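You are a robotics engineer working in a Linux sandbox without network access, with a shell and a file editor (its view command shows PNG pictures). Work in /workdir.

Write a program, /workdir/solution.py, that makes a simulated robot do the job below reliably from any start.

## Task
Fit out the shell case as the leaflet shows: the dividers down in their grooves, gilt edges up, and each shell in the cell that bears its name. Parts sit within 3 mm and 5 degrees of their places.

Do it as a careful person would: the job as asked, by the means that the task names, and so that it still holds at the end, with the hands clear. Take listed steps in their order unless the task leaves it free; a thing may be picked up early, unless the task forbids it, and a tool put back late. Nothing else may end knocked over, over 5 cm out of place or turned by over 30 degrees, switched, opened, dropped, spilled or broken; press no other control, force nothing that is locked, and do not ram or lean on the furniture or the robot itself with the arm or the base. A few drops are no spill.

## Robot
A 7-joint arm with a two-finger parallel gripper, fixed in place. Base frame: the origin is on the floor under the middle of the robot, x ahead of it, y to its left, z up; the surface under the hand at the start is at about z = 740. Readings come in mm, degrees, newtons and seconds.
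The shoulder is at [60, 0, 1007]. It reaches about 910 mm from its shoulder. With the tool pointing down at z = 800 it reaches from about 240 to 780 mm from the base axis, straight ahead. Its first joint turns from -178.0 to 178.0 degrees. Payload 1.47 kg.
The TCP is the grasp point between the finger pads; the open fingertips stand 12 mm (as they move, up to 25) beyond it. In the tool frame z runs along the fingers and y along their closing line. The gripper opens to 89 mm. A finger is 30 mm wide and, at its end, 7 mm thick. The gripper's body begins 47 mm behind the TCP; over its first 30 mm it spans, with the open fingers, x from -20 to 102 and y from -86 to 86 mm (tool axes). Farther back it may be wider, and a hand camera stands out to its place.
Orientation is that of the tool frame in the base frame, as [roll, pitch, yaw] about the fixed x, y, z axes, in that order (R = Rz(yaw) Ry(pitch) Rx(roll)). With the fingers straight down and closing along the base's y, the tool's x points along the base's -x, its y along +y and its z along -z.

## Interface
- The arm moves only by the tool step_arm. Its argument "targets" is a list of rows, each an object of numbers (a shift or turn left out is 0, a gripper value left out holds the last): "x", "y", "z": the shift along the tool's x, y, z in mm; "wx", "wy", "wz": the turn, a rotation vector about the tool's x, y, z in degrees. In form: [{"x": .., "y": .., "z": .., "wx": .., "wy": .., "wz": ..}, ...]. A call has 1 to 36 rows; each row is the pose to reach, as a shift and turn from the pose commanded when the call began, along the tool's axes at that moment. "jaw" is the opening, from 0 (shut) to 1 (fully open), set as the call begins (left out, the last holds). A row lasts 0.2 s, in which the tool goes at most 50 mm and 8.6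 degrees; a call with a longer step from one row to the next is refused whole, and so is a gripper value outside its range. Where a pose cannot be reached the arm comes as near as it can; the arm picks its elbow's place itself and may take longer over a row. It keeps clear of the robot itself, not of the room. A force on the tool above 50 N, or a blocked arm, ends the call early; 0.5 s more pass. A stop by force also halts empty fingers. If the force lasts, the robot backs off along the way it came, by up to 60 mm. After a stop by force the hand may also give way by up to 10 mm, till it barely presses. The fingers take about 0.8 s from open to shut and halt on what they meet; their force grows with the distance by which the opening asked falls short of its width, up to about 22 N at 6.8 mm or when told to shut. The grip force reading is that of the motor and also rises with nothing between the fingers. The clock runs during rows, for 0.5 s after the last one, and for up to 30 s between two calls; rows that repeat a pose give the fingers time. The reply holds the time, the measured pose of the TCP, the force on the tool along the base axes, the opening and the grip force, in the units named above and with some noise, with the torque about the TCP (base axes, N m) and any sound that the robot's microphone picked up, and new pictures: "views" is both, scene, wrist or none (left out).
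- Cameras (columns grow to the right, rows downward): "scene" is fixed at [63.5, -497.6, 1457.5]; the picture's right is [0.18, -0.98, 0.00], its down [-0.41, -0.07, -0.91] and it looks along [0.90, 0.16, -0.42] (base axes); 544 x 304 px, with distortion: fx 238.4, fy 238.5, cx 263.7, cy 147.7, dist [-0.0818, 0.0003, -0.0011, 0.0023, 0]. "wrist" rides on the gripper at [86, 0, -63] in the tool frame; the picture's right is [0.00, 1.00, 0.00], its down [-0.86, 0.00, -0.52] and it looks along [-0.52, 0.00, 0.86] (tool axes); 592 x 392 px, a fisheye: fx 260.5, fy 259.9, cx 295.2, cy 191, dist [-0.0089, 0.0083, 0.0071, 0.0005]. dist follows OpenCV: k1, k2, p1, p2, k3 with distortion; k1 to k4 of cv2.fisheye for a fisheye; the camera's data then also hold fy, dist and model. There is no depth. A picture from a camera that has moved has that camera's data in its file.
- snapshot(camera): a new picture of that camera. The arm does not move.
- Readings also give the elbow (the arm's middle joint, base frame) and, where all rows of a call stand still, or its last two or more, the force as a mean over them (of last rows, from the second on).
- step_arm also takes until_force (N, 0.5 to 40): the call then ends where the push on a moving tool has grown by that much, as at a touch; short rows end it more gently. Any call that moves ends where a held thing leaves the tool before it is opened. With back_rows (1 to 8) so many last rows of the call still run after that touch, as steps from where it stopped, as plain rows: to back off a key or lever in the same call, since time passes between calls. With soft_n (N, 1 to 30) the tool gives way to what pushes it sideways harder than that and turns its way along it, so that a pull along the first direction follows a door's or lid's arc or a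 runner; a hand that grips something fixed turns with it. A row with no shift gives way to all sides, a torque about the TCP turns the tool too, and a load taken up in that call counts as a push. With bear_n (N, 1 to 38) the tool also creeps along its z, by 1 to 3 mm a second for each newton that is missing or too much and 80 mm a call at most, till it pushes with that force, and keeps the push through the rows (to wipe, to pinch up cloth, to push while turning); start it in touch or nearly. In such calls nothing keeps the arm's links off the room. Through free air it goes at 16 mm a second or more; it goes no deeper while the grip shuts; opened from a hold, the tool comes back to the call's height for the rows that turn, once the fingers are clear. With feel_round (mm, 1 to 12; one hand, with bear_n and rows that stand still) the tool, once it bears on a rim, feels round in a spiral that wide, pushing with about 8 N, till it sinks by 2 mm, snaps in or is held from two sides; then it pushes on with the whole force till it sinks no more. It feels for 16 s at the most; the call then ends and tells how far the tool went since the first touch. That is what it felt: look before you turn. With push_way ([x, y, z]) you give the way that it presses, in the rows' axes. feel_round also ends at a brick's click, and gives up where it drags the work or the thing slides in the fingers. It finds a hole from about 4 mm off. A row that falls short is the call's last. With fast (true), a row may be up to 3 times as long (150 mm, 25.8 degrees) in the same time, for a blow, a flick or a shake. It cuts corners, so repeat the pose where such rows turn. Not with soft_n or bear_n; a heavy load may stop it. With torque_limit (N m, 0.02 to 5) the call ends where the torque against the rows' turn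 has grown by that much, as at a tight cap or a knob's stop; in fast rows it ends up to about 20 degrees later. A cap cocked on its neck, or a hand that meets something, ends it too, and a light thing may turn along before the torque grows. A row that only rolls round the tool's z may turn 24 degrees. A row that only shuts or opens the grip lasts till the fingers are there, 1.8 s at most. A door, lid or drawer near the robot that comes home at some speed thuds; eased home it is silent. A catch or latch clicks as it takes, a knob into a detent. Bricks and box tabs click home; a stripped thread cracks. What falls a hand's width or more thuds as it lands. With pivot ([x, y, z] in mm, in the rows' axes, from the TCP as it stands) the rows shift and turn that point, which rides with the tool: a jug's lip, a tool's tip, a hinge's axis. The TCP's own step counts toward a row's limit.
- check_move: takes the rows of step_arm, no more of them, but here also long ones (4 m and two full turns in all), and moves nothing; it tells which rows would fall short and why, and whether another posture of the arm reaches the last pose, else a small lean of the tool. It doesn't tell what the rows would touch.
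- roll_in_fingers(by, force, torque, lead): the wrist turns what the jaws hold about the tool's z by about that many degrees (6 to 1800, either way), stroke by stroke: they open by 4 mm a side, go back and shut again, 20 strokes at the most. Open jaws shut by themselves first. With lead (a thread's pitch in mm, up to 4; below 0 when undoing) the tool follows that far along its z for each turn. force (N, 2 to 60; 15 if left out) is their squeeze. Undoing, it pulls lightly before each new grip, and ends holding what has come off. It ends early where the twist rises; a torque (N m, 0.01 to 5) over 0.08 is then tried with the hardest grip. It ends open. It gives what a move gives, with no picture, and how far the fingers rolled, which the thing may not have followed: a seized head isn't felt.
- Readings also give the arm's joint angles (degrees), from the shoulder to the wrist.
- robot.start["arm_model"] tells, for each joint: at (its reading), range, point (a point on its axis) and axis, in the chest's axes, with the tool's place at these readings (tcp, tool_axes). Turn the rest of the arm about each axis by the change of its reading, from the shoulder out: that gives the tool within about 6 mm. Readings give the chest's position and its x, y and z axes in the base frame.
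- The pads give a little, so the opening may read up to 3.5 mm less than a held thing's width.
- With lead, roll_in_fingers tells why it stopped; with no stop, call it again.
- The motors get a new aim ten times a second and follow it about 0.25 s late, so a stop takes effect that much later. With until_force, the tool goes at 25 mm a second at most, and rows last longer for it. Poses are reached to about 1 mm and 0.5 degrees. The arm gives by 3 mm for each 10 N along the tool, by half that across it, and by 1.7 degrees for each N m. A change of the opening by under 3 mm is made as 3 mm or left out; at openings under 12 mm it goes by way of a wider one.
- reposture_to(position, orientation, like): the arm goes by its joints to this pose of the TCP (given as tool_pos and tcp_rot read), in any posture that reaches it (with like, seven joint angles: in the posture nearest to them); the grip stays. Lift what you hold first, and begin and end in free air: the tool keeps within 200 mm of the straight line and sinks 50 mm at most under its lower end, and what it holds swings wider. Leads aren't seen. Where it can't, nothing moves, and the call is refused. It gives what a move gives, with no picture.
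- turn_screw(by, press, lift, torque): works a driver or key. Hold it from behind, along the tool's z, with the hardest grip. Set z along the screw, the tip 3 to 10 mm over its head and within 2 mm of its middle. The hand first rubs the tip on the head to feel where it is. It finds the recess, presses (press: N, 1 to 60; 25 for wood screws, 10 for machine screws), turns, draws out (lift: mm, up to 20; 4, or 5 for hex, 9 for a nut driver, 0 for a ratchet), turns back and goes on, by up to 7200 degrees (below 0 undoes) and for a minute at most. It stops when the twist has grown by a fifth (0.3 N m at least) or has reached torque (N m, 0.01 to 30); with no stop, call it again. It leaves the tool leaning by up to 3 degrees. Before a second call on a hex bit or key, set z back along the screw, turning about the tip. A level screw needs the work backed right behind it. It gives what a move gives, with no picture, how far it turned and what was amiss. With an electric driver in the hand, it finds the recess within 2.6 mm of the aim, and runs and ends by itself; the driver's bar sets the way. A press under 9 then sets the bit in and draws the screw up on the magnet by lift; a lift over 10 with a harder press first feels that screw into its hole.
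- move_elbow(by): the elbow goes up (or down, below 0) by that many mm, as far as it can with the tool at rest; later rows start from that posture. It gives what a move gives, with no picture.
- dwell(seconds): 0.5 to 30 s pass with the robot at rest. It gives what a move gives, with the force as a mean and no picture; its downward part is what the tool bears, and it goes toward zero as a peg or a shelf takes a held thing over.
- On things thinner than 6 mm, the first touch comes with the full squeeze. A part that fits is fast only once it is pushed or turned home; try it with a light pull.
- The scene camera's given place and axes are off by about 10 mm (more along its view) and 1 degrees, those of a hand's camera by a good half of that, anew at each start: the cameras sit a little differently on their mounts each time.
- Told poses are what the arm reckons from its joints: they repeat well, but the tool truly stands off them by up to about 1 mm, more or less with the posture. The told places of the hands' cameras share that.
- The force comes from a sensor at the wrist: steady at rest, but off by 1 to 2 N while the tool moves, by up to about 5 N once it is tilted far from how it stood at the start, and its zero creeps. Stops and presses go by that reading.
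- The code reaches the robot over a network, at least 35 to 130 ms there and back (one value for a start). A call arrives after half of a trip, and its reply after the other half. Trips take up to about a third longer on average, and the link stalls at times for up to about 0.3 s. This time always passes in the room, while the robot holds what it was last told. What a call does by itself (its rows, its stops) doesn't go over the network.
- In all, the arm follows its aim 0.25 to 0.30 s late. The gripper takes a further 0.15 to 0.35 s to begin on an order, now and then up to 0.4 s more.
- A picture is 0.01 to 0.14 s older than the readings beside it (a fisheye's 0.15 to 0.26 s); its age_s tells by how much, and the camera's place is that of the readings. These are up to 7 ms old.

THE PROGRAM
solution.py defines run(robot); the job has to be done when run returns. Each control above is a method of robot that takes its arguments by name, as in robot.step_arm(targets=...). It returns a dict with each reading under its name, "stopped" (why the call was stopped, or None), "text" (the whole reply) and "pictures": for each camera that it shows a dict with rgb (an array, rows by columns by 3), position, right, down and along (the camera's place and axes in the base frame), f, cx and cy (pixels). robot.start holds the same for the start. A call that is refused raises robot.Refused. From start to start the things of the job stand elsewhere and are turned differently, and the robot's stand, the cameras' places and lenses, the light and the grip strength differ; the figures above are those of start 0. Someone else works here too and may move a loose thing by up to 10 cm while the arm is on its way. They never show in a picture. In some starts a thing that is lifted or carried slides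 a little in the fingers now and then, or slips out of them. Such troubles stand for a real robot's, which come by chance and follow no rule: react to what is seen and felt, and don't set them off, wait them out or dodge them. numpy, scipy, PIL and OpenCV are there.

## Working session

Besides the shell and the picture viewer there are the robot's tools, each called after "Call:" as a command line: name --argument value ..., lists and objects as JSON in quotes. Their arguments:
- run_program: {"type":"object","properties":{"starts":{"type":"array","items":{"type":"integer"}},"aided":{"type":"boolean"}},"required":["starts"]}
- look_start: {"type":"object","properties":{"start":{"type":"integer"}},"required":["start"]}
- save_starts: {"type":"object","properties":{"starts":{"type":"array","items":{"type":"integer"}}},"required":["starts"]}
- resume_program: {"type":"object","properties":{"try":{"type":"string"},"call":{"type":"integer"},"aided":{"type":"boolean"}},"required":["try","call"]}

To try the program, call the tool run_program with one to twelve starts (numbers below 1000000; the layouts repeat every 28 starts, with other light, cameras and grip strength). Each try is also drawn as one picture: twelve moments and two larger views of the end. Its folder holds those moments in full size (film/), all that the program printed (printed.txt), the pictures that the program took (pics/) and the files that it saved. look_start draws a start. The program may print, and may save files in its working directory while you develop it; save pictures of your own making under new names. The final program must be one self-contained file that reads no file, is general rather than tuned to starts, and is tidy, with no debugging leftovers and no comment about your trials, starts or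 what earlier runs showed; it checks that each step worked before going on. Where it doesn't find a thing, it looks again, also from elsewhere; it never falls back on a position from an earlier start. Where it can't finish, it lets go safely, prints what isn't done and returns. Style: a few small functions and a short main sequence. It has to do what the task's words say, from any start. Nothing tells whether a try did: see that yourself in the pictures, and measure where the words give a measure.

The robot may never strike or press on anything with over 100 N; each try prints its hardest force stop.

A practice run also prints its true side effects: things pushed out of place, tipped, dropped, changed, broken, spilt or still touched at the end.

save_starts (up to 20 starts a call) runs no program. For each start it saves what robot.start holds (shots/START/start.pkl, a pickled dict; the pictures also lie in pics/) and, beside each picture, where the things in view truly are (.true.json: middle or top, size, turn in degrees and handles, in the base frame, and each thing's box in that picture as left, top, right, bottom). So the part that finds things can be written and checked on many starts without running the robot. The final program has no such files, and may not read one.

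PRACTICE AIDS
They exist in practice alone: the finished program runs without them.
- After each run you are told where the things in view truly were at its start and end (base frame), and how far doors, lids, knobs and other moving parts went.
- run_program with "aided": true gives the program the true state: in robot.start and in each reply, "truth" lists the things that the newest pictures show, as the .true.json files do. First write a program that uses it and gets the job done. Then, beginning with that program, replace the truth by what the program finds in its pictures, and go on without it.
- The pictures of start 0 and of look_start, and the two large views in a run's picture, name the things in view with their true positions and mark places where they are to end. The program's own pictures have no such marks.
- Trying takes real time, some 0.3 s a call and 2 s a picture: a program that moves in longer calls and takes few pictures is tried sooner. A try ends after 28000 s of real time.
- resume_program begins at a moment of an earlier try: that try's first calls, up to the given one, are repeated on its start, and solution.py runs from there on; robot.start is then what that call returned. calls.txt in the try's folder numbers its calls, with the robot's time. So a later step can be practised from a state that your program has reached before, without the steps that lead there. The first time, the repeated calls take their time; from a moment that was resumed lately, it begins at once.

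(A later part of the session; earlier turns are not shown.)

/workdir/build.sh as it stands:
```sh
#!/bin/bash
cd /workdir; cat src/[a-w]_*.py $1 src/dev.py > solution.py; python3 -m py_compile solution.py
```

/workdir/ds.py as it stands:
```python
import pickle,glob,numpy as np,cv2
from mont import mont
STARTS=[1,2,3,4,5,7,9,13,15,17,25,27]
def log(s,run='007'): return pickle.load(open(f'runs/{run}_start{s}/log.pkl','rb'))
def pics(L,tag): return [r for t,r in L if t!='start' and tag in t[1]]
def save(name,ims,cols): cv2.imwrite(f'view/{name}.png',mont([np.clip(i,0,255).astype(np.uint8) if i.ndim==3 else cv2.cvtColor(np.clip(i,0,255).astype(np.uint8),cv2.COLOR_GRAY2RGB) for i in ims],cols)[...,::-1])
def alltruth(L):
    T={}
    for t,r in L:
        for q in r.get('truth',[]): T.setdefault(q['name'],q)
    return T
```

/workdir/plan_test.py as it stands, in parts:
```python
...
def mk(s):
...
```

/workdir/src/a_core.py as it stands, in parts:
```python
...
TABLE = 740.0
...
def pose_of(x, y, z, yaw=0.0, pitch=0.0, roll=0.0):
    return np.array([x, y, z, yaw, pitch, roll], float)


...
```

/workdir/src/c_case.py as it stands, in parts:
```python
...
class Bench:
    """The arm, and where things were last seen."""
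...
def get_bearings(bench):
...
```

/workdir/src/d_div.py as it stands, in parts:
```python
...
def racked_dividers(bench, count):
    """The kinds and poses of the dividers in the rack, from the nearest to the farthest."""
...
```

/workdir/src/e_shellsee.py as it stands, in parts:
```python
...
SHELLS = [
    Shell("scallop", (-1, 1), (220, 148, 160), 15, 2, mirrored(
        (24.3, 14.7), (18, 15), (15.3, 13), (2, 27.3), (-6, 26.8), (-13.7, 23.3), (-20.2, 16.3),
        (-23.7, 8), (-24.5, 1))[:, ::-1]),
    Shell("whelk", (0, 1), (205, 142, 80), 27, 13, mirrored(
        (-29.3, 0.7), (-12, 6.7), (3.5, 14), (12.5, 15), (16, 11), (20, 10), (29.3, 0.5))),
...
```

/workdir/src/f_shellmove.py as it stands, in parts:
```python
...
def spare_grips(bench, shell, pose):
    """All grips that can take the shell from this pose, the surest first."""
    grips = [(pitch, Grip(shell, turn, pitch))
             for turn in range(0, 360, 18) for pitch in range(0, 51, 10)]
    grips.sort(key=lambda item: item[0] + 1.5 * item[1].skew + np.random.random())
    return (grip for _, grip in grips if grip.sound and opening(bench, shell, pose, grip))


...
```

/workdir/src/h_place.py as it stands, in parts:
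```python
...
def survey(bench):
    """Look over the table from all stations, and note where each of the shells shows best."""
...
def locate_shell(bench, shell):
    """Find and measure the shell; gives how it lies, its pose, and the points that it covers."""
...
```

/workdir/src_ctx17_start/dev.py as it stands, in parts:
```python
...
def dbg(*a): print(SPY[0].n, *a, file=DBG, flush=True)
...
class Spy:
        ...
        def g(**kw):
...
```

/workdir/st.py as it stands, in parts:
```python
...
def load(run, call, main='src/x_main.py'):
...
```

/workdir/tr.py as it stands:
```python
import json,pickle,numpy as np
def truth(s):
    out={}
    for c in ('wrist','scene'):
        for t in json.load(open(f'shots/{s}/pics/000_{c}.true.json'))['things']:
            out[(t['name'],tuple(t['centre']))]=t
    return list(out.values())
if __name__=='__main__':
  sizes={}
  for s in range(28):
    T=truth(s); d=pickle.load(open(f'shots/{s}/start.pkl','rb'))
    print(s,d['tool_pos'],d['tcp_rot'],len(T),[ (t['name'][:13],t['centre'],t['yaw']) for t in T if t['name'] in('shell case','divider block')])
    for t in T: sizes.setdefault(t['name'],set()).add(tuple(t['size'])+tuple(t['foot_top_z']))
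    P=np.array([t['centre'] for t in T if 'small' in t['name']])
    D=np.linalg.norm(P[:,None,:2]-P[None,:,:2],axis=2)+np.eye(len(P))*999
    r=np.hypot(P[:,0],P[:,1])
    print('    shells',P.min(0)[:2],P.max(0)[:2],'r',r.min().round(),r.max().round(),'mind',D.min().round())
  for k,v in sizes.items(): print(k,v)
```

Call:
run_program --starts '[1008,1009,1010,1011,1012,1013,1014,1015,1016,1017,1018,1019]'

```text
start 1008: the program ran to its end; ended at 1221 s after 851 calls; force stops 0; side effects: none; picture: runs/085_start1008/film.png
truly, at the start (base frame, mm): shell case middle [447.0, 205.0, 757.0], turned 93.0 degrees; long divider middle [521.0, 558.0, 760.0], turned -1.0 degrees; long divider middle [520.0, 510.0, 760.0], turned -1.0 degrees; short divider middle [520.0, 462.0, 760.0], turned -1.0 degrees; short divider middle [519.0, 414.0, 760.0], turned -1.0 degrees; small scallop shell middle [843.0, -110.0, 747.0], turned -37.0 degrees; small whelk shell middle [611.0, -14.0, 753.0], turned 163.0 degrees; small cockle shell middle [741.0, 58.0, 750.0], turned 2.0 degrees; small cowrie shell middle [509.0, -132.0, 750.0], turned -141.0 degrees; small red starfish middle [691.0, 239.0, 747.0], turned -73.0 degrees; small moon snail shell middle [670.0, -237.0, 750.0], turned 87.0 degrees; small turret shell middle [395.0, -1.0, 749.0], turned 178.0 degrees; small urchin shell middle [503.0, -209.0, 751.0], turned -119.0 degrees; small olive shell middle [399.0, -79.0, 750.0], turned 17.0 degrees; divider block middle [520.0, 486.0, 747.0], turned -1.0 degrees
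truly, at the end (base frame, mm): shell case middle [447.0, 205.0, 757.0], turned 93.0 degrees; long divider middle [412.0, 203.0, 760.0], turned 93.0 degrees; long divider middle [482.0, 207.0, 760.0], turned 93.0 degrees; short divider middle [445.0, 245.0, 760.0], turned -177.0 degrees; short divider middle [449.0, 164.0, 760.0], turned 3.0 degrees; small scallop shell middle [843.0, -110.0, 747.0], turned -37.0 degrees; small whelk shell middle [381.0, 201.0, 759.0], turned 92.0 degrees; small cockle shell middle [378.0, 283.0, 756.0], turned 93.0 degrees; small cowrie shell middle [456.0, 125.0, 756.0], turned 95.0 degrees; small red starfish middle [450.0, 205.0, 753.0], turned 93.0 degrees; small moon snail shell middle [447.0, 286.0, 756.0], turned 93.0 degrees; small turret shell middle [525.0, 128.0, 755.0], turned 93.0 degrees; small urchin shell middle [521.0, 209.0, 757.0], turned 93.0 degrees; small olive shell middle [515.0, 289.0, 756.0], turned 93.0 degrees; divider block middle [520.0, 486.0, 747.0], turned -1.0 degrees
Not done: the scallop is not in its place (there is no way to take hold of the scallop)

start 1009: the program ran to its end; ended at 945 s after 606 calls; force stops 0; side effects: none; picture: runs/085_start1009/film.png
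truly, at the start (base frame, mm): shell case middle [568.0, 157.0, 757.0], turned 173.0 degrees; long divider middle [578.0, 493.0, 760.0], turned 4.0 degrees; long divider middle [582.0, 445.0, 760.0], turned 4.0 degrees; short divider middle [586.0, 397.0, 760.0], turned 4.0 degrees; short divider middle [589.0, 349.0, 760.0], turned 4.0 degrees; small scallop shell middle [540.0, -251.0, 747.0], turned -96.0 degrees; small whelk shell middle [715.0, -43.0, 753.0], turned 41.0 degrees; small cockle shell middle [380.0, -157.0, 750.0], turned -125.0 degrees; small cowrie shell middle [316.0, -18.0, 750.0], turned 74.0 degrees; small red starfish middle [756.0, 55.0, 747.0], turned 7.0 degrees; small moon snail shell middle [637.0, -19.0, 750.0], turned 155.0 degrees; small turret shell middle [642.0, -120.0, 749.0], turned 61.0 degrees; small urchin shell middle [319.0, 72.0, 751.0], turned 147.0 degrees; small olive shell middle [444.0, -80.0, 750.0], turned -148.0 degrees
truly, at the end (base frame, mm): shell case middle [567.0, 157.0, 757.0], turned 173.0 degrees; long divider middle [563.0, 123.0, 760.0], turned -7.0 degrees; long divider middle [572.0, 192.0, 760.0], turned -7.0 degrees; short divider middle [527.0, 162.0, 760.0], turned 83.0 degrees; short divider middle [607.0, 152.0, 760.0], turned 83.0 degrees; small scallop shell middle [640.0, 82.0, 753.0], turned 170.0 degrees; small whelk shell middle [559.0, 91.0, 759.0], turned 172.0 degrees; small cockle shell middle [479.0, 104.0, 756.0], turned 171.0 degrees; small cowrie shell middle [648.0, 150.0, 756.0], turned 172.0 degrees; small red starfish middle [567.0, 161.0, 753.0], turned 173.0 degrees; small moon snail shell middle [487.0, 173.0, 756.0], turned 170.0 degrees; small turret shell middle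 [657.0, 219.0, 755.0], turned 173.0 degrees; small urchin shell middle [577.0, 230.0, 757.0], turned 173.0 degrees; small olive shell middle [495.0, 240.0, 756.0], turned 172.0 degrees; divider block middle [584.0, 421.0, 747.0], turned 4.0 degrees; shell case leaflet middle [906.0, 158.0, 873.0], turned -87.0 degrees
The case is fitted out.

start 1010: the program ran to its end; ended at 1572 s after 959 calls; force stops 0; side effects: none; picture: runs/085_start1010/film.png
truly, at the start (base frame, mm): shell case middle [625.0, 142.0, 757.0], turned -170.0 degrees; long divider middle [547.0, 547.0, 760.0], turned 18.0 degrees; long divider middle [562.0, 501.0, 760.0], turned 18.0 degrees; short divider middle [577.0, 455.0, 760.0], turned 18.0 degrees; short divider middle [592.0, 410.0, 760.0], turned 18.0 degrees; small scallop shell middle [311.0, 7.0, 747.0], turned -125.0 degrees; small whelk shell middle [485.0, -270.0, 753.0], turned 30.0 degrees; small cockle shell middle [538.0, -41.0, 750.0], turned 31.0 degrees; small cowrie shell middle [351.0, 102.0, 750.0], turned 43.0 degrees; small red starfish middle [699.0, -137.0, 747.0], turned 157.0 degrees; small moon snail shell middle [717.0, -44.0, 750.0], turned -50.0 degrees; small turret shell middle [571.0, -154.0, 749.0], turned 20.0 degrees; small urchin shell middle [377.0, -206.0, 751.0], turned -112.0 degrees; small olive shell middle [422.0, 161.0, 750.0], turned 124.0 degrees; divider block middle [570.0, 478.0, 747.0], turned 18.0 degrees
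truly, at the end (base frame, mm): shell case middle [628.0, 215.0, 757.0], turned -169.0 degrees; long divider middle [635.0, 181.0, 760.0], turned 11.0 degrees; long divider middle [621.0, 249.0, 760.0], turned 11.0 degrees; short divider middle [588.0, 207.0, 760.0], turned 101.0 degrees; short divider middle [668.0, 223.0, 760.0], turned 101.0 degrees; small scallop shell middle [719.0, 167.0, 753.0], turned -170.0 degrees; small whelk shell middle [639.0, 150.0, 759.0], turned -168.0 degrees; small cockle shell middle [561.0, 136.0, 756.0], turned -169.0 degrees; small cowrie shell middle [705.0, 234.0, 756.0], turned -168.0 degrees; small red starfish middle [626.0, 218.0, 753.0], turned -169.0 degrees; small moon snail shell middle [548.0, 201.0, 756.0], turned -168.0 degrees; small turret shell middle [694.0, 302.0, 755.0], turned -169.0 degrees; small urchin shell middle [613.0, 286.0, 757.0], turned -168.0 degrees; small olive shell middle [533.0, 270.0, 756.0], turned -169.0 degrees; divider block middle [570.0, 478.0, 747.0], turned 18.0 degrees; shell case leaflet middle [908.0, 211.0, 873.0], turned -88.0 degrees
The case is fitted out.

start 1011: the program ran to its end; ended at 1071 s after 678 calls; force stops 0; side effects: none; picture: runs/085_start1011/film.png
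truly, at the start (base frame, mm): shell case middle [388.0, 73.0, 757.0], turned 94.0 degrees; long divider middle [676.0, 465.0, 760.0], turned -6.0 degrees; long divider middle [671.0, 418.0, 760.0], turned -6.0 degrees; short divider middle [666.0, 370.0, 760.0], turned -6.0 degrees; short divider middle [661.0, 322.0, 760.0], turned -6.0 degrees; small scallop shell middle [584.0, -152.0, 747.0], turned -13.0 degrees; small whelk shell middle [731.0, -47.0, 753.0], turned -115.0 degrees; small cockle shell middle [650.0, -41.0, 750.0], turned 86.0 degrees; small cowrie shell middle [366.0, -133.0, 750.0], turned -11.0 degrees; small red starfish middle [677.0, 69.0, 747.0], turned 119.0 degrees; small moon snail shell middle [448.0, -138.0, 750.0], turned -94.0 degrees; small turret shell middle [678.0, -151.0, 749.0], turned 151.0 degrees; small urchin shell middle [574.0, 78.0, 751.0], turned -41.0 degrees; small olive shell middle [597.0, -271.0, 750.0], turned 42.0 degrees
truly, at the end (base frame, mm): shell case middle [388.0, 74.0, 757.0], turned 94.0 degrees; long divider middle [354.0, 71.0, 760.0], turned 94.0 degrees; long divider middle [423.0, 76.0, 760.0], turned 94.0 degrees; short divider middle [386.0, 115.0, 760.0], turned 4.0 degrees; short divider middle [391.0, 33.0, 760.0], turned 4.0 degrees; small scallop shell middle [330.0, -11.0, 753.0], turned 93.0 degrees; small whelk shell middle [323.0, 70.0, 759.0], turned 94.0 degrees; small cockle shell middle [318.0, 151.0, 756.0], turned 94.0 degrees; small cowrie shell middle [399.0, -6.0, 756.0], turned 95.0 degrees; small red starfish middle [391.0, 73.0, 753.0], turned 94.0 degrees; small moon snail shell middle [387.0, 154.0, 756.0], turned 94.0 degrees; small turret shell middle [468.0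, -2.0, 755.0], turned 94.0 degrees; small urchin shell middle [461.0, 80.0, 757.0], turned 94.0 degrees; small olive shell middle [455.0, 160.0, 756.0], turned 94.0 degrees
The case is fitted out.

start 1012: the program ran to its end; ended at 1067 s after 697 calls; force stops 0; side effects: none; picture: runs/085_start1012/film.png
truly, at the start (base frame, mm): shell case middle [596.0, 304.0, 757.0], turned -92.0 degrees; long divider middle [602.0, 646.0, 760.0], turned -32.0 degrees; long divider middle [577.0, 605.0, 760.0], turned -32.0 degrees; short divider middle [552.0, 564.0, 760.0], turned -32.0 degrees; short divider middle [527.0, 523.0, 760.0], turned -32.0 degrees; small scallop shell middle [349.0, -36.0, 747.0], turned 134.0 degrees; small whelk shell middle [540.0, 136.0, 753.0], turned 171.0 degrees; small cockle shell middle [761.0, 15.0, 750.0], turned -138.0 degrees; small cowrie shell middle [364.0, 79.0, 750.0], turned -135.0 degrees; small red starfish middle [718.0, 116.0, 747.0], turned -45.0 degrees; small moon snail shell middle [496.0, 72.0, 750.0], turned -105.0 degrees; small turret shell middle [679.0, -57.0, 749.0], turned 173.0 degrees; small urchin shell middle [580.0, 65.0, 751.0], turned 79.0 degrees; small olive shell middle [428.0, 213.0, 750.0], turned 91.0 degrees
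truly, at the end (base frame, mm): shell case middle [595.0, 303.0, 757.0], turned -92.0 degrees; long divider middle [629.0, 303.0, 760.0], turned 88.0 degrees; long divider middle [561.0, 304.0, 760.0], turned 88.0 degrees; short divider middle [594.0, 263.0, 760.0], turned -2.0 degrees; short divider middle [597.0, 344.0, 760.0], turned -2.0 degrees; small scallop shell middle [661.0, 383.0, 753.0], turned -92.0 degrees; small whelk shell middle [661.0, 301.0, 759.0], turned -92.0 degrees; small cockle shell middle [657.0, 220.0, 756.0], turned -91.0 degrees; small cowrie shell middle [594.0, 384.0, 756.0], turned -92.0 degrees; small red starfish middle [591.0, 302.0, 753.0], turned -91.0 degrees; small moon snail shell middle [590.0, 222.0, 756.0], turned -93.0 degrees; small turret shell middle [524.0, 388.0, 755.0], turned -92.0 degrees; small urchin shell middle [522.0, 305.0, 757.0], turned -92.0 degrees; small olive shell middle [520.0, 225.0, 756.0], turned -92.0 degrees; divider block middle [569.0, 582.0, 747.0], turned -31.0 degrees; shell case leaflet middle [892.0, 308.0, 873.0], turned -91.0 degrees
The case is fitted out.

start 1013: the program ran to its end; ended at 1160 s after 757 calls; force stops 0; side effects: none; picture: runs/085_start1013/film.png
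truly, at the start (base frame, mm): shell case middle [495.0, 272.0, 757.0], turned -180.0 degrees; long divider middle [440.0, 593.0, 760.0], turned -3.0 degrees; long divider middle [437.0, 545.0, 760.0], turned -3.0 degrees; short divider middle [435.0, 498.0, 760.0], turned -3.0 degrees; short divider middle [432.0, 450.0, 760.0], turned -3.0 degrees; small scallop shell middle [470.0, -87.0, 747.0], turned -52.0 degrees; small whelk shell middle [678.0, 197.0, 753.0], turned -118.0 degrees; small cockle shell middle [643.0, 48.0, 750.0], turned 84.0 degrees; small cowrie shell middle [383.0, 10.0, 750.0], turned -73.0 degrees; small red starfish middle [750.0, -18.0, 747.0], turned 170.0 degrees; small moon snail shell middle [555.0, 23.0, 750.0], turned 80.0 degrees; small turret shell middle [703.0, 98.0, 749.0], turned 86.0 degrees; small urchin shell middle [566.0, -166.0, 751.0], turned 41.0 degrees; small olive shell middle [441.0, 87.0, 750.0], turned -111.0 degrees; divider block middle [436.0, 522.0, 747.0], turned -3.0 degrees
truly, at the end (base frame, mm): shell case middle [494.0, 272.0, 757.0], turned -180.0 degrees; long divider middle [494.0, 238.0, 760.0], turned -180.0 degrees; long divider middle [494.0, 307.0, 760.0], turned 0.0 degrees; short divider middle [454.0, 273.0, 760.0], turned 90.0 degrees; short divider middle [535.0, 272.0, 760.0], turned 90.0 degrees; small scallop shell middle [575.0, 208.0, 753.0], turned -177.0 degrees; small whelk shell middle [494.0, 206.0, 759.0], turned 179.0 degrees; small cockle shell middle [413.0, 207.0, 756.0], turned -180.0 degrees; small cowrie shell middle [575.0, 276.0, 756.0], turned -179.0 degrees; small red starfish middle [493.0, 275.0, 753.0], turned -180.0 degrees; small moon snail shell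 middle [413.0, 278.0, 756.0], turned -179.0 degrees; small turret shell middle [576.0, 346.0, 755.0], turned 179.0 degrees; small urchin shell middle [493.0, 346.0, 757.0], turned 180.0 degrees; small olive shell middle [413.0, 345.0, 756.0], turned -180.0 degrees; divider block middle [436.0, 522.0, 747.0], turned -3.0 degrees; shell case leaflet middle [888.0, 267.0, 873.0], turned -90.0 degrees
The case is fitted out.

start 1014: the program ran to its end; ended at 915 s after 571 calls; force stops 0; side effects: none; picture: runs/085_start1014/film.png
truly, at the start (base frame, mm): shell case middle [597.0, 209.0, 757.0], turned -89.0 degrees; long divider middle [503.0, 546.0, 760.0], turned 8.0 degrees; long divider middle [510.0, 498.0, 760.0], turned 8.0 degrees; short divider middle [516.0, 451.0, 760.0], turned 8.0 degrees; short divider middle [523.0, 403.0, 760.0], turned 8.0 degrees; small scallop shell middle [746.0, -13.0, 747.0], turned 5.0 degrees; small whelk shell middle [493.0, -15.0, 753.0], turned -108.0 degrees; small cockle shell middle [642.0, 0.0, 750.0], turned 114.0 degrees; small cowrie shell middle [547.0, -190.0, 750.0], turned -142.0 degrees; small red starfish middle [769.0, 229.0, 747.0], turned 125.0 degrees; small moon snail shell middle [590.0, -109.0, 750.0], turned -139.0 degrees; small turret shell middle [566.0, -18.0, 749.0], turned 78.0 degrees; small urchin shell middle [413.0, -128.0, 751.0], turned 166.0 degrees; small olive shell middle [670.0, -238.0, 750.0], turned -139.0 degrees; divider block middle [513.0, 474.0, 747.0], turned 8.0 degrees
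truly, at the end (base frame, mm): shell case middle [595.0, 209.0, 757.0], turned -89.0 degrees; long divider middle [629.0, 210.0, 760.0], turned 91.0 degrees; long divider middle [561.0, 208.0, 760.0], turned 91.0 degrees; short divider middle [596.0, 169.0, 760.0], turned 1.0 degrees; short divider middle [595.0, 250.0, 760.0], turned -179.0 degrees; small scallop shell middle [659.0, 292.0, 753.0], turned -87.0 degrees; small whelk shell middle [661.0, 210.0, 759.0], turned -87.0 degrees; small cockle shell middle [663.0, 129.0, 756.0], turned -89.0 degrees; small cowrie shell middle [590.0, 290.0, 756.0], turned -91.0 degrees; small red starfish middle [592.0, 210.0, 753.0], turned -89.0 degrees; small moon snail shell middle [593.0, 128.0, 756.0], turned -89.0 degrees; small turret shell middle [520.0, 289.0, 755.0], turned -89.0 degrees; small urchin shell middle [522.0, 207.0, 757.0], turned -89.0 degrees; small olive shell middle [523.0, 127.0, 756.0], turned -88.0 degrees; divider block middle [513.0, 474.0, 747.0], turned 8.0 degrees; shell case leaflet middle [933.0, 129.0, 873.0], turned -90.0 degrees
The case is fitted out.

start 1015: the program ran to its end; ended at 1400 s after 897 calls; force stops 0; side effects: none; picture: runs/085_start1015/film.png
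truly, at the start (base frame, mm): shell case middle [605.0, 0.0, 757.0], turned -90.0 degrees; long divider middle [553.0, 331.0, 760.0], turned 8.0 degrees; long divider middle [560.0, 283.0, 760.0], turned 8.0 degrees; short divider middle [567.0, 236.0, 760.0], turned 8.0 degrees; short divider middle [574.0, 188.0, 760.0], turned 8.0 degrees; small scallop shell middle [830.0, -319.0, 747.0], turned -6.0 degrees; small whelk shell middle [630.0, -299.0, 753.0], turned 5.0 degrees; small cockle shell middle [795.0, -186.0, 750.0], turned 119.0 degrees; small cowrie shell middle [399.0, -282.0, 750.0], turned -137.0 degrees; small red starfish middle [679.0, -204.0, 747.0], turned 78.0 degrees; small moon snail shell middle [759.0, -388.0, 750.0], turned -11.0 degrees; small turret shell middle [425.0, -83.0, 749.0], turned -41.0 degrees; small urchin shell middle [562.0, -360.0, 751.0], turned -156.0 degrees; small olive shell middle [772.0, -87.0, 750.0], turned -34.0 degrees; divider block middle [563.0, 259.0, 747.0], turned 8.0 degrees
truly, at the end (base frame, mm): shell case middle [604.0, -1.0, 757.0], turned -90.0 degrees; long divider middle [638.0, 0.0, 760.0], turned -90.0 degrees; long divider middle [569.0, 0.0, 760.0], turned -90.0 degrees; short divider middle [604.0, -41.0, 760.0], turned 0.0 degrees; short divider middle [604.0, 40.0, 760.0], turned 0.0 degrees; small scallop shell middle [668.0, 80.0, 753.0], turned -88.0 degrees; small whelk shell middle [670.0, -1.0, 759.0], turned -89.0 degrees; small cockle shell middle [669.0, -82.0, 756.0], turned -91.0 degrees; small cowrie shell middle [602.0, 80.0, 756.0], turned -90.0 degrees; small red starfish middle [601.0, 0.0, 753.0], turned -90.0 degrees; small moon snail shell middle [601.0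, -82.0, 756.0], turned -88.0 degrees; small turret shell middle [531.0, 82.0, 755.0], turned -90.0 degrees; small urchin shell middle [533.0, 0.0, 757.0], turned -90.0 degrees; small olive shell middle [531.0, -81.0, 756.0], turned -91.0 degrees; shell case leaflet middle [955.0, -54.0, 873.0], turned -91.0 degrees; divider block middle [563.0, 259.0, 747.0], turned 8.0 degrees
The case is fitted out.

start 1016: the program ran to its end; ended at 984 s after 615 calls; force stops 0; side effects: none; picture: runs/085_start1016/film.png
truly, at the start (base frame, mm): shell case middle [430.0, 340.0, 757.0], turned -90.0 degrees; long divider middle [460.0, 663.0, 760.0], turned -4.0 degrees; long divider middle [457.0, 615.0, 760.0], turned -4.0 degrees; short divider middle [453.0, 567.0, 760.0], turned -4.0 degrees; short divider middle [449.0, 519.0, 760.0], turned -4.0 degrees; small scallop shell middle [458.0, 95.0, 747.0], turned -31.0 degrees; small whelk shell middle [760.0, 66.0, 753.0], turned -169.0 degrees; small cockle shell middle [436.0, -62.0, 750.0], turned 135.0 degrees; small cowrie shell middle [364.0, 51.0, 750.0], turned -122.0 degrees; small red starfish middle [634.0, -53.0, 747.0], turned -98.0 degrees; small moon snail shell middle [627.0, 50.0, 750.0], turned 130.0 degrees; small turret shell middle [604.0, 319.0, 749.0], turned -3.0 degrees; small urchin shell middle [670.0, 128.0, 751.0], turned 171.0 degrees; small olive shell middle [661.0, 229.0, 750.0], turned -146.0 degrees
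truly, at the end (base frame, mm): shell case middle [429.0, 340.0, 757.0], turned -90.0 degrees; long divider middle [463.0, 341.0, 760.0], turned 90.0 degrees; long divider middle [394.0, 341.0, 760.0], turned 90.0 degrees; short divider middle [429.0, 300.0, 760.0], turned 0.0 degrees; short divider middle [429.0, 381.0, 760.0], turned 0.0 degrees; small scallop shell middle [493.0, 422.0, 753.0], turned -91.0 degrees; small whelk shell middle [495.0, 340.0, 759.0], turned -89.0 degrees; small cockle shell middle [494.0, 260.0, 756.0], turned -90.0 degrees; small cowrie shell middle [425.0, 421.0, 756.0], turned -91.0 degrees; small red starfish middle [425.0, 341.0, 753.0], turned -90.0 degrees; small moon snail shell middle [425.0, 260.0, 756.0], turned -90.0 degrees; small turret shell middle [356.0, 422.0, 755.0], turned -90.0 degrees; small urchin shell middle [355.0, 340.0, 757.0], turned -90.0 degrees; small olive shell middle [356.0, 259.0, 756.0], turned -90.0 degrees; divider block middle [455.0, 591.0, 747.0], turned -4.0 degrees
The case is fitted out.

start 1017: the program ran to its end; ended at 900 s after 577 calls; force stops 0; side effects: none; picture: runs/085_start1017/film.png
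truly, at the start (base frame, mm): shell case middle [541.0, 297.0, 757.0], turned -97.0 degrees; long divider middle [505.0, 659.0, 760.0], turned 4.0 degrees; long divider middle [508.0, 611.0, 760.0], turned 4.0 degrees; short divider middle [512.0, 563.0, 760.0], turned 4.0 degrees; short divider middle [515.0, 515.0, 760.0], turned 4.0 degrees; small scallop shell middle [728.0, 305.0, 747.0], turned -166.0 degrees; small whelk shell middle [326.0, -125.0, 753.0], turned 5.0 degrees; small cockle shell middle [536.0, -38.0, 750.0], turned 157.0 degrees; small cowrie shell middle [721.0, -121.0, 750.0], turned 121.0 degrees; small red starfish middle [455.0, 8.0, 747.0], turned -106.0 degrees; small moon snail shell middle [727.0, 145.0, 750.0], turned 61.0 degrees; small turret shell middle [713.0, 41.0, 749.0], turned 101.0 degrees; small urchin shell middle [553.0, 105.0, 751.0], turned 61.0 degrees; small olive shell middle [622.0, -92.0, 750.0], turned 26.0 degrees
truly, at the end (base frame, mm): shell case middle [541.0, 297.0, 757.0], turned -97.0 degrees; long divider middle [575.0, 293.0, 760.0], turned 83.0 degrees; long divider middle [507.0, 301.0, 760.0], turned 83.0 degrees; short divider middle [536.0, 257.0, 760.0], turned -7.0 degrees; short divider middle [546.0, 337.0, 760.0], turned -7.0 degrees; small scallop shell middle [615.0, 371.0, 753.0], turned -95.0 degrees; small whelk shell middle [607.0, 289.0, 759.0], turned -97.0 degrees; small cockle shell middle [596.0, 209.0, 756.0], turned -98.0 degrees; small cowrie shell middle [546.0, 376.0, 756.0], turned -99.0 degrees; small red starfish middle [538.0, 296.0, 753.0], turned -97.0 degrees; small moon snail shell middle [528.0, 218.0, 756.0], turned -96.0 degrees; small turret shell middle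 [478.0, 388.0, 755.0], turned -97.0 degrees; small urchin shell middle [469.0, 306.0, 757.0], turned -97.0 degrees; small olive shell middle [458.0, 226.0, 756.0], turned -96.0 degrees; shell case leaflet middle [909.0, 312.0, 873.0], turned -89.0 degrees; divider block middle [510.0, 587.0, 747.0], turned 4.0 degrees
The case is fitted out.

start 1018: the program ran to its end; ended at 1321 s after 849 calls; force stops 0; side effects: none; picture: runs/085_start1018/film.png
truly, at the start (base frame, mm): shell case middle [555.0, 250.0, 757.0], turned -90.0 degrees; long divider middle [474.0, 612.0, 760.0], turned -6.0 degrees; long divider middle [469.0, 565.0, 760.0], turned -6.0 degrees; short divider middle [464.0, 517.0, 760.0], turned -6.0 degrees; short divider middle [458.0, 469.0, 760.0], turned -6.0 degrees; small scallop shell middle [624.0, -9.0, 747.0], turned -47.0 degrees; small whelk shell middle [505.0, 68.0, 753.0], turned -92.0 degrees; small cockle shell middle [422.0, -198.0, 750.0], turned -83.0 degrees; small cowrie shell middle [432.0, -58.0, 750.0], turned 138.0 degrees; small red starfish middle [733.0, 108.0, 747.0], turned 36.0 degrees; small moon snail shell middle [744.0, -14.0, 750.0], turned 153.0 degrees; small turret shell middle [583.0, -188.0, 749.0], turned 42.0 degrees; small urchin shell middle [306.0, 148.0, 751.0], turned 96.0 degrees; small olive shell middle [492.0, -155.0, 750.0], turned -11.0 degrees
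truly, at the end (base frame, mm): shell case middle [554.0, 250.0, 757.0], turned -90.0 degrees; long divider middle [588.0, 250.0, 760.0], turned 90.0 degrees; long divider middle [520.0, 250.0, 760.0], turned 90.0 degrees; short divider middle [554.0, 210.0, 760.0], turned 0.0 degrees; short divider middle [554.0, 290.0, 760.0], turned 0.0 degrees; small scallop shell middle [618.0, 330.0, 753.0], turned -89.0 degrees; small whelk shell middle [620.0, 249.0, 759.0], turned -90.0 degrees; small cockle shell middle [619.0, 168.0, 756.0], turned -90.0 degrees; small cowrie shell middle [550.0, 330.0, 756.0], turned -89.0 degrees; small red starfish middle [551.0, 249.0, 753.0], turned -89.0 degrees; small moon snail shell middle [551.0, 169.0, 756.0], turned -88.0 degrees; small turret shell middle [481.0, 332.0, 755.0], turned -90.0 degrees; small urchin shell middle [482.0, 250.0, 757.0], turned -90.0 degrees; small olive shell middle [481.0, 168.0, 756.0], turned -91.0 degrees; divider block middle [466.0, 541.0, 747.0], turned -7.0 degrees
The case is fitted out.

start 1019: the program ran to its end; ended at 867 s after 577 calls; force stops 0; side effects: none; picture: runs/085_start1019/film.png
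truly, at the start (base frame, mm): shell case middle [552.0, 139.0, 757.0], turned -89.0 degrees; long divider middle [538.0, 483.0, 760.0], turned -12.0 degrees; long divider middle [528.0, 436.0, 760.0], turned -12.0 degrees; short divider middle [519.0, 389.0, 760.0], turned -12.0 degrees; short divider middle [509.0, 342.0, 760.0], turned -12.0 degrees; small scallop shell middle [403.0, -186.0, 747.0], turned -81.0 degrees; small whelk shell middle [744.0, 248.0, 753.0], turned -128.0 degrees; small cockle shell middle [724.0, 37.0, 750.0], turned -146.0 degrees; small cowrie shell middle [517.0, -72.0, 750.0], turned 28.0 degrees; small red starfish middle [623.0, -137.0, 747.0], turned -140.0 degrees; small moon snail shell middle [593.0, -254.0, 750.0], turned 92.0 degrees; small turret shell middle [739.0, -38.0, 749.0], turned 13.0 degrees; small urchin shell middle [744.0, -134.0, 751.0], turned 132.0 degrees; small olive shell middle [375.0, 177.0, 750.0], turned 15.0 degrees
truly, at the end (base frame, mm): shell case middle [551.0, 139.0, 757.0], turned -89.0 degrees; long divider middle [586.0, 140.0, 760.0], turned 91.0 degrees; long divider middle [516.0, 138.0, 760.0], turned 91.0 degrees; short divider middle [552.0, 99.0, 760.0], turned 1.0 degrees; short divider middle [550.0, 180.0, 760.0], turned 1.0 degrees; small scallop shell middle [615.0, 222.0, 753.0], turned -86.0 degrees; small whelk shell middle [618.0, 140.0, 759.0], turned -88.0 degrees; small cockle shell middle [618.0, 60.0, 756.0], turned -88.0 degrees; small cowrie shell middle [546.0, 219.0, 756.0], turned -88.0 degrees; small red starfish middle [548.0, 139.0, 753.0], turned -87.0 degrees; small moon snail shell middle [549.0, 58.0, 756.0], turned -88.0 degrees; small turret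 shell middle [476.0, 220.0, 755.0], turned -89.0 degrees; small urchin shell middle [477.0, 137.0, 757.0], turned -89.0 degrees; small olive shell middle [480.0, 56.0, 756.0], turned -89.0 degrees; shell case leaflet middle [896.0, 168.0, 873.0], turned -88.0 degrees; divider block middle [523.0, 413.0, 747.0], turned -12.0 degrees
The case is fitted out.
```

View /workdir/runs/085_start1008/film.png

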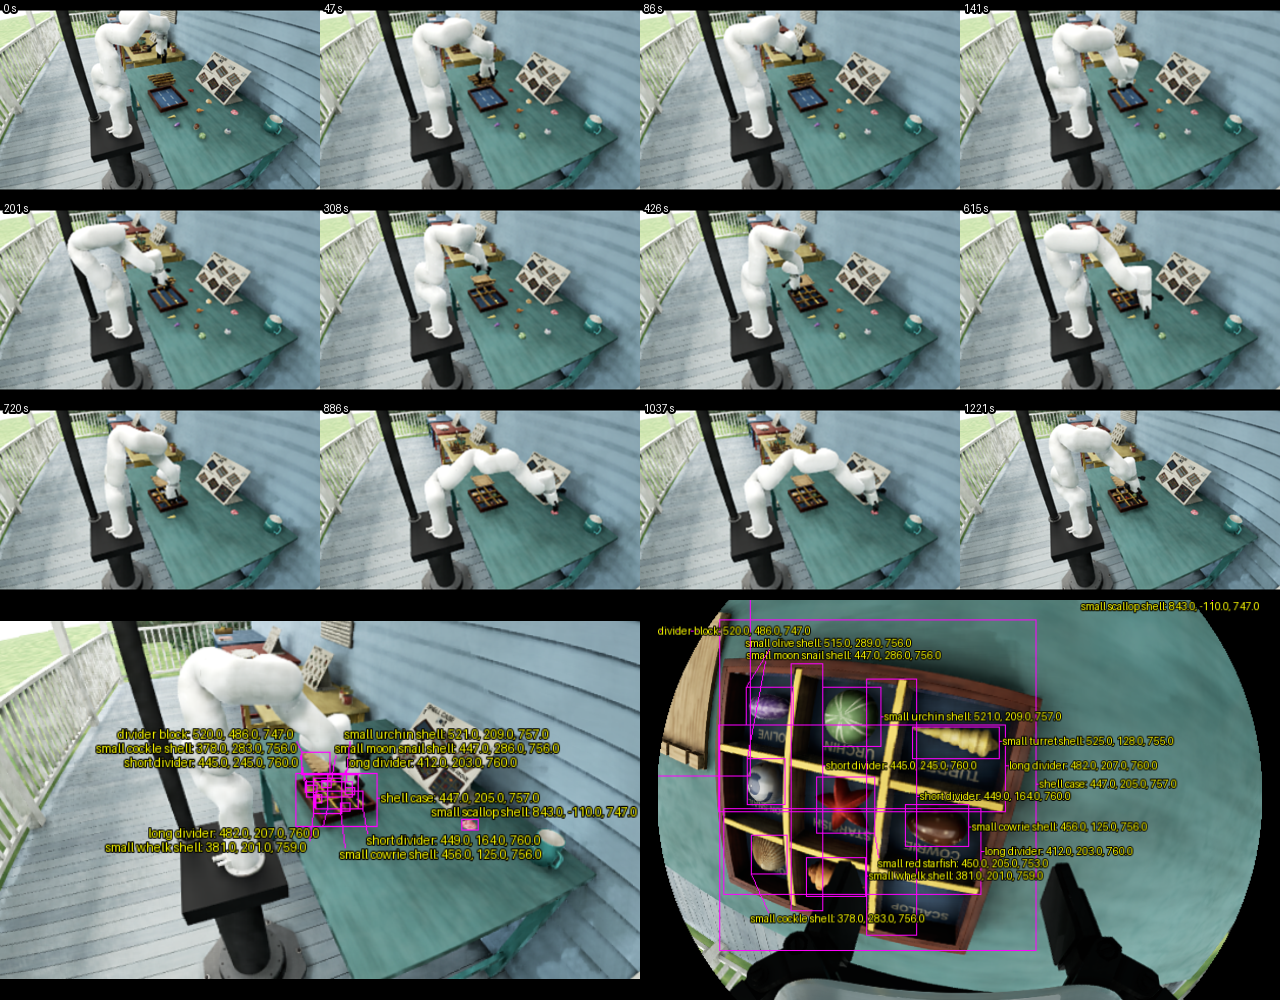

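```bash
cd /workdir && cp solution.py solution_085.py && cat lib.py | head -60; cat plan_test.py | head -60; ls shots | tr '\n' ' '
```

```text
import glob
for f in sorted(glob.glob('src/[a-w]_*.py')): exec(compile(open(f).read(),f,'exec'))
from ds import *
np.set_printoptions(precision=2,suppress=True,linewidth=200)
Z=np.zeros(6)
def tpose(r,name,z=None):
    t=[q for q in r['truth'] if name in q['name']][0]
    return pose_of(*t['centre'][:2],t['centre'][2] if z is None else z,t['yaw'])
def dbg(*a): print(*a)
def RL(run,s):
    L=log(s,run); return {t[0]:(t[1],r) for t,r in L if t!='start'}
def VV(r): return View(r,r['mount'])
def draw(v,pts,col=(255,0,0),im=None,k=2):
    if im is None: im=cv2.resize(np.clip(v.rgb,0,255).astype(np.uint8),None,fx=k,fy=k,interpolation=cv2.INTER_CUBIC)
    for p in v.project(np.array(pts)): cv2.circle(im,(int(round((p[0]+.5)*k-.5)),int(round((p[1]+.5)*k-.5))),1,col,-1)
    return im
import re as _re
def sight(run,s,k,p=None,half=45,step=0.35,z=9):
    L=RL(run,s) if not isinstance(run,dict) else run; v=VV(L[k][1])
    im=np.clip(v.colours(grid(pose_of(*p[:2],p[2]+z,p[3] if len(p)>3 else 0),half,half,step)),0,255).astype(np.uint8)[::-1].copy()
    cv2.putText(im,f'{s}/{k}',(3,15),0,0.5,(255,255,255)); return im
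def lies(run,s):
    """(call, name, lie, tilt, true centre, seen pose, scores)"""
    out=[];last=None
    for l in open(f'runs/{run}_start{s}/dbg.txt'):
        m=_re.match(r'(\d+)  see (.*?) \[([\d., -]+)\] \[(.*)\]',l)
        if m: last=(int(m[1]),eval(m[3]),[float(x) for x in m[4].split()])
        m=_re.match(r'(\d+) LIE (.*) (upright|back|askew) \((\d+), (\[.*\])\)',l)
        if m: out.append((last[0],m[2],m[3],int(m[4]),eval(m[5]),last[2],last[1]))
    return out
from lib import *
from tr import truth
import time
print([(s.name,s.slender,s.wide,np.ptp(s.outline[:,:2],axis=0).round(1)) for s in SHELLS])
class B(Bench):
    def __init__(s): s.shells={}; s.rack_turn=0
def mk(s):
    T=truth(s); b=B(); g=lambda n:[t for t in T if n in t['name']]
    c=[t for t in T if t['name']=='shell case'][0]; b.case=pose_of(*c['centre'][:2],RIM,c['yaw'])
    l=g('leaflet') or ([v for k,v in alltruth(log(s)).items() if 'leaflet' in k] if s in STARTS else [])
    if l: l=l[0]; b.leaflet=moved(pose_of(*l['centre'][:2],TABLE,l['yaw']+90),-90)
    else: b.leaflet=pose_of(max([800]+[t['centre'][0]+59 for t in g('small') if abs(t['centre'][1]-c['centre'][1])<230]),c['centre'][1],TABLE)
    b.D=sorted([(t['name'].split()[0],pose_of(*t['centre'][:2],RIM,t['yaw'])) for t in T if t['name'].endswith('divider')],key=lambda i:distance(i[1],SHOULDER))
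    b.rack_middle=np.mean([p for k,p in b.D],axis=0)
    for sh in SHELLS:
        t=g(sh.name)[0]; b.shells[sh]=pose_of(*t['centre'][:2],TABLE,t['yaw'])
    return b
if __name__=='__main__':
  for s in range(28):
    t0=time.time(); b=mk(s); o=[]
    for (k,p),(kk,gr) in zip(b.D[::-1],GROOVES):
        g=plan_divider(b,k,p,gr); o.append(None if g is None else (round(g[0]),round(g[4])))
    if None in o:
        o.append([a for a in sorted(range(-90,91,10),key=abs)[1:] if all(plan_divider(b,n,turned_about(p,b.rack_middle,a*sh),GROOVES[0][1]) is not None for n,p in b.D for sh in (.8,1))])
    q=[]
    for sh in SHELLS:
        p=b.shells[sh]; g=direct_grip(b,sh,p)
        if g: q.append(f'{sh.name[:4]}:{round(g.pose[4])}' if g.pose[4]>1 else '.')
        else:
            g=next(spare_grips(b,sh,p),None)
            q.append(f'{sh.name[:4]}[r{round(distance(p,SHOULDER))} '+('NONE]' if g is None else f'p{round(g.pose[4])} s{g.skew:.0f}]')+('' if any(entry(b,sh,Grip(sh,t,pp)) is not None for t in (0,90,180,270) for pp in (0,10,20)) else 'NOENTRY'))
    print(s,o,' '.join(q),round(time.time()-t0,1))
0 1 10 11 12 13 14 15 16 17 18 19 2 20 200 201 202 203 204 205 206 207 208 209 21 210 211 212 213 214 215 216 217 218 219 22 23 24 25 26 27 3 4 5 6 7 8 9 
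```

```bash
cd /workdir && python plan_test.py 2>&1 | cut -c1-250; python -c "
from tr import truth
for t in truth(0): print(t['name'],t['centre'],t['yaw'])"; ls -d runs/*_start0 runs/*_start28 runs/*_start308 runs/*_start336 runs/*_start364 2>/dev/null
```

```text
[('scallop', np.False_, np.True_, array([54.5, 48.8])), ('whelk', np.True_, np.False_, array([58.5, 29.8])), ('cockle', np.False_, np.False_, array([43.8, 47.8])), ('cowrie', np.True_, np.False_, array([47.5, 30.6])), ('starfish', np.False_, np.True_
0 [(-5, 25), (-5, 25), (-3, 20), (9, 10)] scal[r791 p20 s0] . . . . . . . . 0.3
1 [(0, 15), (-5, 25), (-5, 25), (-5, 25)] . . . . . . . . . 0.3
2 [(0, 15), (0, 15), (-5, 25), (-5, 25)] . . . . . . . . . 0.5
3 [(-5, 25), (-5, 25), (11, 5), (11, 5)] . . . . . . . . . 0.5
4 [None, None, None, (-5, 25), [40, 50, 60, -70, 70, -80, 80, -90, 90]] scal:10 . . . . . . . . 2.3
5 [(-5, 25), (-5, 25), (-5, 25), (-5, 25)] . . . . . . . . . 0.3
6 [(-5, 25), (-5, 25), (0, 15), (-5, 25)] . . . . star[r745 p20 s0] . . . . 0.4
7 [(-5, 25), (-3, 20), (0, 15), (0, 15)] scal[r833 p40 s0] . cock[r758 p20 s0] . star[r652 p0 s0] moon[r799 p30 s0] . . oliv:10 0.7
8 [(-16, 40), (-5, 25), (-5, 25), (-5, 25)] . . . . . . . . . 0.3
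9 [(-14, 35), (-5, 25), (-5, 25), (-5, 25)] scal[r734 p10 s0] . . . . . . . . 0.4
10 [(-5, 25), (-5, 25), (0, 15), (-5, 25)] . . . . . . . . . 0.4
11 [(-5, 25), (-5, 25), (9, 10), (0, 15)] . whel:10 . . . . turr:10 . . 0.3
12 [(-5, 25), (-5, 25), (9, 10), (-5, 25)] . . cock:10 . star[r225 p10 s0] . . . . 0.4
13 [(-5, 25), (-5, 25), (-5, 25), (-5, 25)] . whel[r742 p20 s24] . . . . . . . 0.5
14 [(-5, 25), (-3, 20), (7, 15), (-3, 20)] . . . . star[r773 p20 s0] moon[r612 p0 s0] . . . 0.5
15 [(-3, 20), (-3, 20), (7, 15), (9, 10)] . . . cowr:20 . moon[r799 p30 s0] turr:10 . oliv:10 0.4
16 [(-5, 25), (-5, 25), (0, 15), (-3, 20)] . whel:10 . cowr:20 . . . . . 0.4
17 [(-5, 25), (-5, 25), (9, 10), (0, 15)] . . . . . . . . oliv:20 0.4
18 [(-61, 40), (-5, 25), (-3, 20), (-5, 25)] . whel:10 . . . . . . . 0.3
19 [(-5, 25), (-5, 25), (0, 15), (-3, 20)] . . . . . moon[r730 p10 s0] . . . 0.4
20 [None, None, (-5, 25), (-5, 25), [20, 30, 40, 50, 60, -70, 70, -80, 80, -90, 90]] . . . . . . . . oliv:10 2.4
21 [(-14, 35), (-5, 25), (-5, 25), (-5, 25)] . . . . . . . . . 0.3
22 [(9, 10), (9, 10), (-5, 25), (-5, 25)] scal:10 whel[r749 p20 s6] . . star[r757 p10 s0] . . . . 0.6
23 [(-24, 40), (-5, 25), (0, 15), (0, 15)] . . . . star[r719 p10 s0] . . . . 0.4
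24 [(-5, 25), (0, 15), (-5, 25), (-5, 25)] . . . . . . . . oliv[r359 p0 s0] 0.3
25 [(-5, 25), (-5, 25), (9, 10), (-3, 20)] . . . cowr[r777 p30 s54] . . turr[r800 p30 s18] . . 0.5
26 [(-5, 25), (-5, 25), (-5, 25), (0, 15)] . . . . . . . urch:10 . 0.3
27 [(-5, 25), (-5, 25), (0, 15), (0, 15)] . . . . . . . . oliv:10 0.4
shell case [447.0, 204.0, 757.0] 93.0
long divider [521.0, 558.0, 760.0] -1.0
long divider [520.0, 510.0, 760.0] -1.0
short divider [520.0, 462.0, 760.0] -1.0
short divider [519.0, 414.0, 760.0] -1.0
small scallop shell [843.0, -110.0, 747.0] -37.0
small whelk shell [611.0, -14.0, 753.0] 163.0
small cockle shell [741.0, 58.0, 750.0] 2.0
small cowrie shell [509.0, -132.0, 750.0] -141.0
small red starfish [691.0, 239.0, 747.0] -73.0
small moon snail shell [670.0, -237.0, 750.0] 87.0
small turret shell [395.0, -1.0, 749.0] 177.0
small urchin shell [503.0, -210.0, 751.0] -119.0
small olive shell [399.0, -79.0, 750.0] 17.0
divider block [520.0, 486.0, 747.0] -1.0
runs/004_start0
runs/005_start0
runs/006_start0
runs/018_start0
runs/019_start0
runs/020_start0
runs/021_start0
runs/025_start0
runs/026_start0
runs/036_start308
runs/042_start0
runs/052_start336
runs/056_start336
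runs/061_start0
runs/062_start0
runs/063_start0
runs/064_start0
runs/065_start0
runs/066_start0
runs/067_start0
runs/068_start0
runs/069_start0
runs/070_start0
runs/071_start0
runs/076_start364
```

```bash
cd /workdir && cat > src/x_far.py <<'E'

def run(robot):
    bench = Bench(robot)
    get_bearings(bench)
    dbg('leaflet', bench.leaflet, 'case', bench.case)
    racked = racked_dividers(bench, 4); bench.rack_middle = bench.rack
    survey(bench)
    lie, pose, cover = locate_shell(bench, SHELLS[0])
    dbg('scallop', lie, pose, [(round(g.pose[3]), round(g.pose[4])) for g in spare_grips(bench, SHELLS[0], pose)])
E
./build.sh src/x_far.py; python - <<'E'
import pickle,glob
for d in ['076_start364','056_start336','036_start308','042_start0','071_start0']:
    try:
        S=pickle.load(open(f'runs/{d}/states.pkl','rb')); k=max(S); print(d,S[k]['leaflet'])
    except Exception as e: print(d,e)
E
grep -n "scallop" runs/076_start364/dbg.txt | head
```

```text
076_start364 [832.0, 193.0, 740.0, 0.0, 0.0, 0.0]
056_start336 [823.0, 196.0, 740.0, -2.0, 0.0, 0.0]
036_start308 [835.0, 199.0, 740.0, -2.0, 0.0, 0.0]
042_start0 [832.0, 190.0, 740.0, 0.0, 0.0, 0.0]
071_start0 [832.0, 190.0, 740.0, 0.0, 0.0, 0.0]
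60:418  see scallop [0.57, 0.98, 1.01] [ 842.6 -110.5  740.   683.1]
61:418 LIE scallop upright None
62:432   took scallop pitch 20 w 52.1 open 62.3 gap 49.2 ground 0.3 [-0.6, -0.3, 2.8]
63:443  see scallop [0.57, 0.98, 1.01] [ 649.9 -103.2  740.   356.2]
64:443 LIE scallop upright None
65:450   took scallop pitch 0 w 54.4 open 64.5 gap 54.8 ground 0.2 [0.6, 0.6, 1.9]
67:463  see scallop [0.46, 0.92, 1.01] [385.7 120.9 746.7 456.2]
68:463 LIE scallop upright None
69:463 OFF scallop [0.2 1.7] 2.8
115:602  see scallop [0.45, 0.92, 1.01] [385.6 120.8 746.7 456.3]
```

Call:
run_program --starts '[1008]'

```text
start 1008: the program ran to its end; ended at 138 s after 81 calls; force stops 0; side effects: none; picture: runs/086_start1008/film.png
truly, at the start (base frame, mm): shell case middle [447.0, 205.0, 757.0], turned 93.0 degrees; long divider middle [521.0, 558.0, 760.0], turned -1.0 degrees; long divider middle [520.0, 510.0, 760.0], turned -1.0 degrees; short divider middle [520.0, 462.0, 760.0], turned -1.0 degrees; short divider middle [519.0, 414.0, 760.0], turned -1.0 degrees; small scallop shell middle [843.0, -110.0, 747.0], turned -37.0 degrees; small whelk shell middle [611.0, -14.0, 753.0], turned 163.0 degrees; small cockle shell middle [741.0, 58.0, 750.0], turned 2.0 degrees; small cowrie shell middle [509.0, -132.0, 750.0], turned -141.0 degrees; small red starfish middle [691.0, 239.0, 747.0], turned -73.0 degrees; small moon snail shell middle [670.0, -237.0, 750.0], turned 87.0 degrees; small turret shell middle [395.0, -1.0, 749.0], turned 178.0 degrees; small urchin shell middle [503.0, -209.0, 751.0], turned -119.0 degrees; small olive shell middle [399.0, -79.0, 750.0], turned 17.0 degrees; divider block middle [520.0, 486.0, 747.0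], turned -1.0 degrees
truly, at the end (base frame, mm): shell case middle [447.0, 205.0, 757.0], turned 93.0 degrees; long divider middle [521.0, 558.0, 760.0], turned -1.0 degrees; long divider middle [520.0, 510.0, 760.0], turned -1.0 degrees; short divider middle [520.0, 462.0, 760.0], turned -1.0 degrees; short divider middle [519.0, 414.0, 760.0], turned -1.0 degrees; small scallop shell middle [843.0, -110.0, 747.0], turned -37.0 degrees; small whelk shell middle [611.0, -14.0, 753.0], turned 163.0 degrees; small cockle shell middle [741.0, 58.0, 750.0], turned 2.0 degrees; small cowrie shell middle [509.0, -132.0, 750.0], turned -141.0 degrees; small red starfish middle [691.0, 239.0, 747.0], turned -73.0 degrees; small moon snail shell middle [670.0, -237.0, 750.0], turned 87.0 degrees; small turret shell middle [395.0, -1.0, 749.0], turned 178.0 degrees; small urchin shell middle [503.0, -209.0, 751.0], turned -119.0 degrees; small olive shell middle [399.0, -79.0, 750.0], turned 17.0 degrees; teal mug middle [944.0, -336.0, 786.0], turned -110.0 degrees; shell case leaflet middle [923.0, 188.0, 873.0], turned -91.0 degrees
```

```bash
cd /workdir && cat runs/086_start1008/dbg.txt; python - <<'E'
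from plan_test import *
b=mk(0); sh=SHELLS[0]; p=b.shells[sh]
for x in (817,823,829,835):
  for y in (178,184,190,196):
    row=[]
    for yaw in (-4,-2,0,2):
        b.leaflet=pose_of(x,y,TABLE,yaw)
        row.append(len(list(spare_grips(b,sh,p))))
    print(x,y,row)
E
```

```text
48 leaflet [814. 187. 740.  -2.   0.   0.] case [446.3 204.3 774.   93.5  -0.    0. ]
77  see scallop [0.56, 0.96, 1.02] [ 841.9 -109.2  740.   322.8]
81  see scallop [0.58, 0.98, 1.01] [ 841.  -109.2  740.   323.1]
81 scallop upright [ 841.  -109.2  740.   323.1    0.     0. ] []
[('scallop', np.False_, np.True_, array([54.5, 48.8])), ('whelk', np.True_, np.False_, array([58.5, 29.8])), ('cockle', np.False_, np.False_, array([43.8, 47.8])), ('cowrie', np.True_, np.False_, array([47.5, 30.6])), ('starfish', np.False_, np.True_, array([49.7, 52.3])), ('moon snail', np.False_, np.False_, array([39.8, 39.8])), ('turret', np.True_, np.False_, array([63. , 20.4])), ('urchin', np.False_, np.False_, array([41.8, 41.8])), ('olive', np.True_, np.False_, array([51.6, 22. ]))]
817 178 [0, 0, 1, 1]
817 184 [0, 0, 1, 1]
817 190 [1, 1, 1, 2]
817 196 [2, 3, 3, 3]
823 178 [0, 1, 1, 1]
823 184 [0, 0, 1, 1]
823 190 [1, 1, 2, 2]
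823 196 [2, 3, 3, 3]
829 178 [0, 1, 1, 1]
829 184 [0, 1, 1, 2]
829 190 [1, 2, 2, 4]
829 196 [2, 3, 3, 5]
835 178 [1, 1, 1, 2]
835 184 [1, 1, 2, 5]
835 190 [2, 2, 3, 5]
835 196 [3, 3, 5, 5]
```

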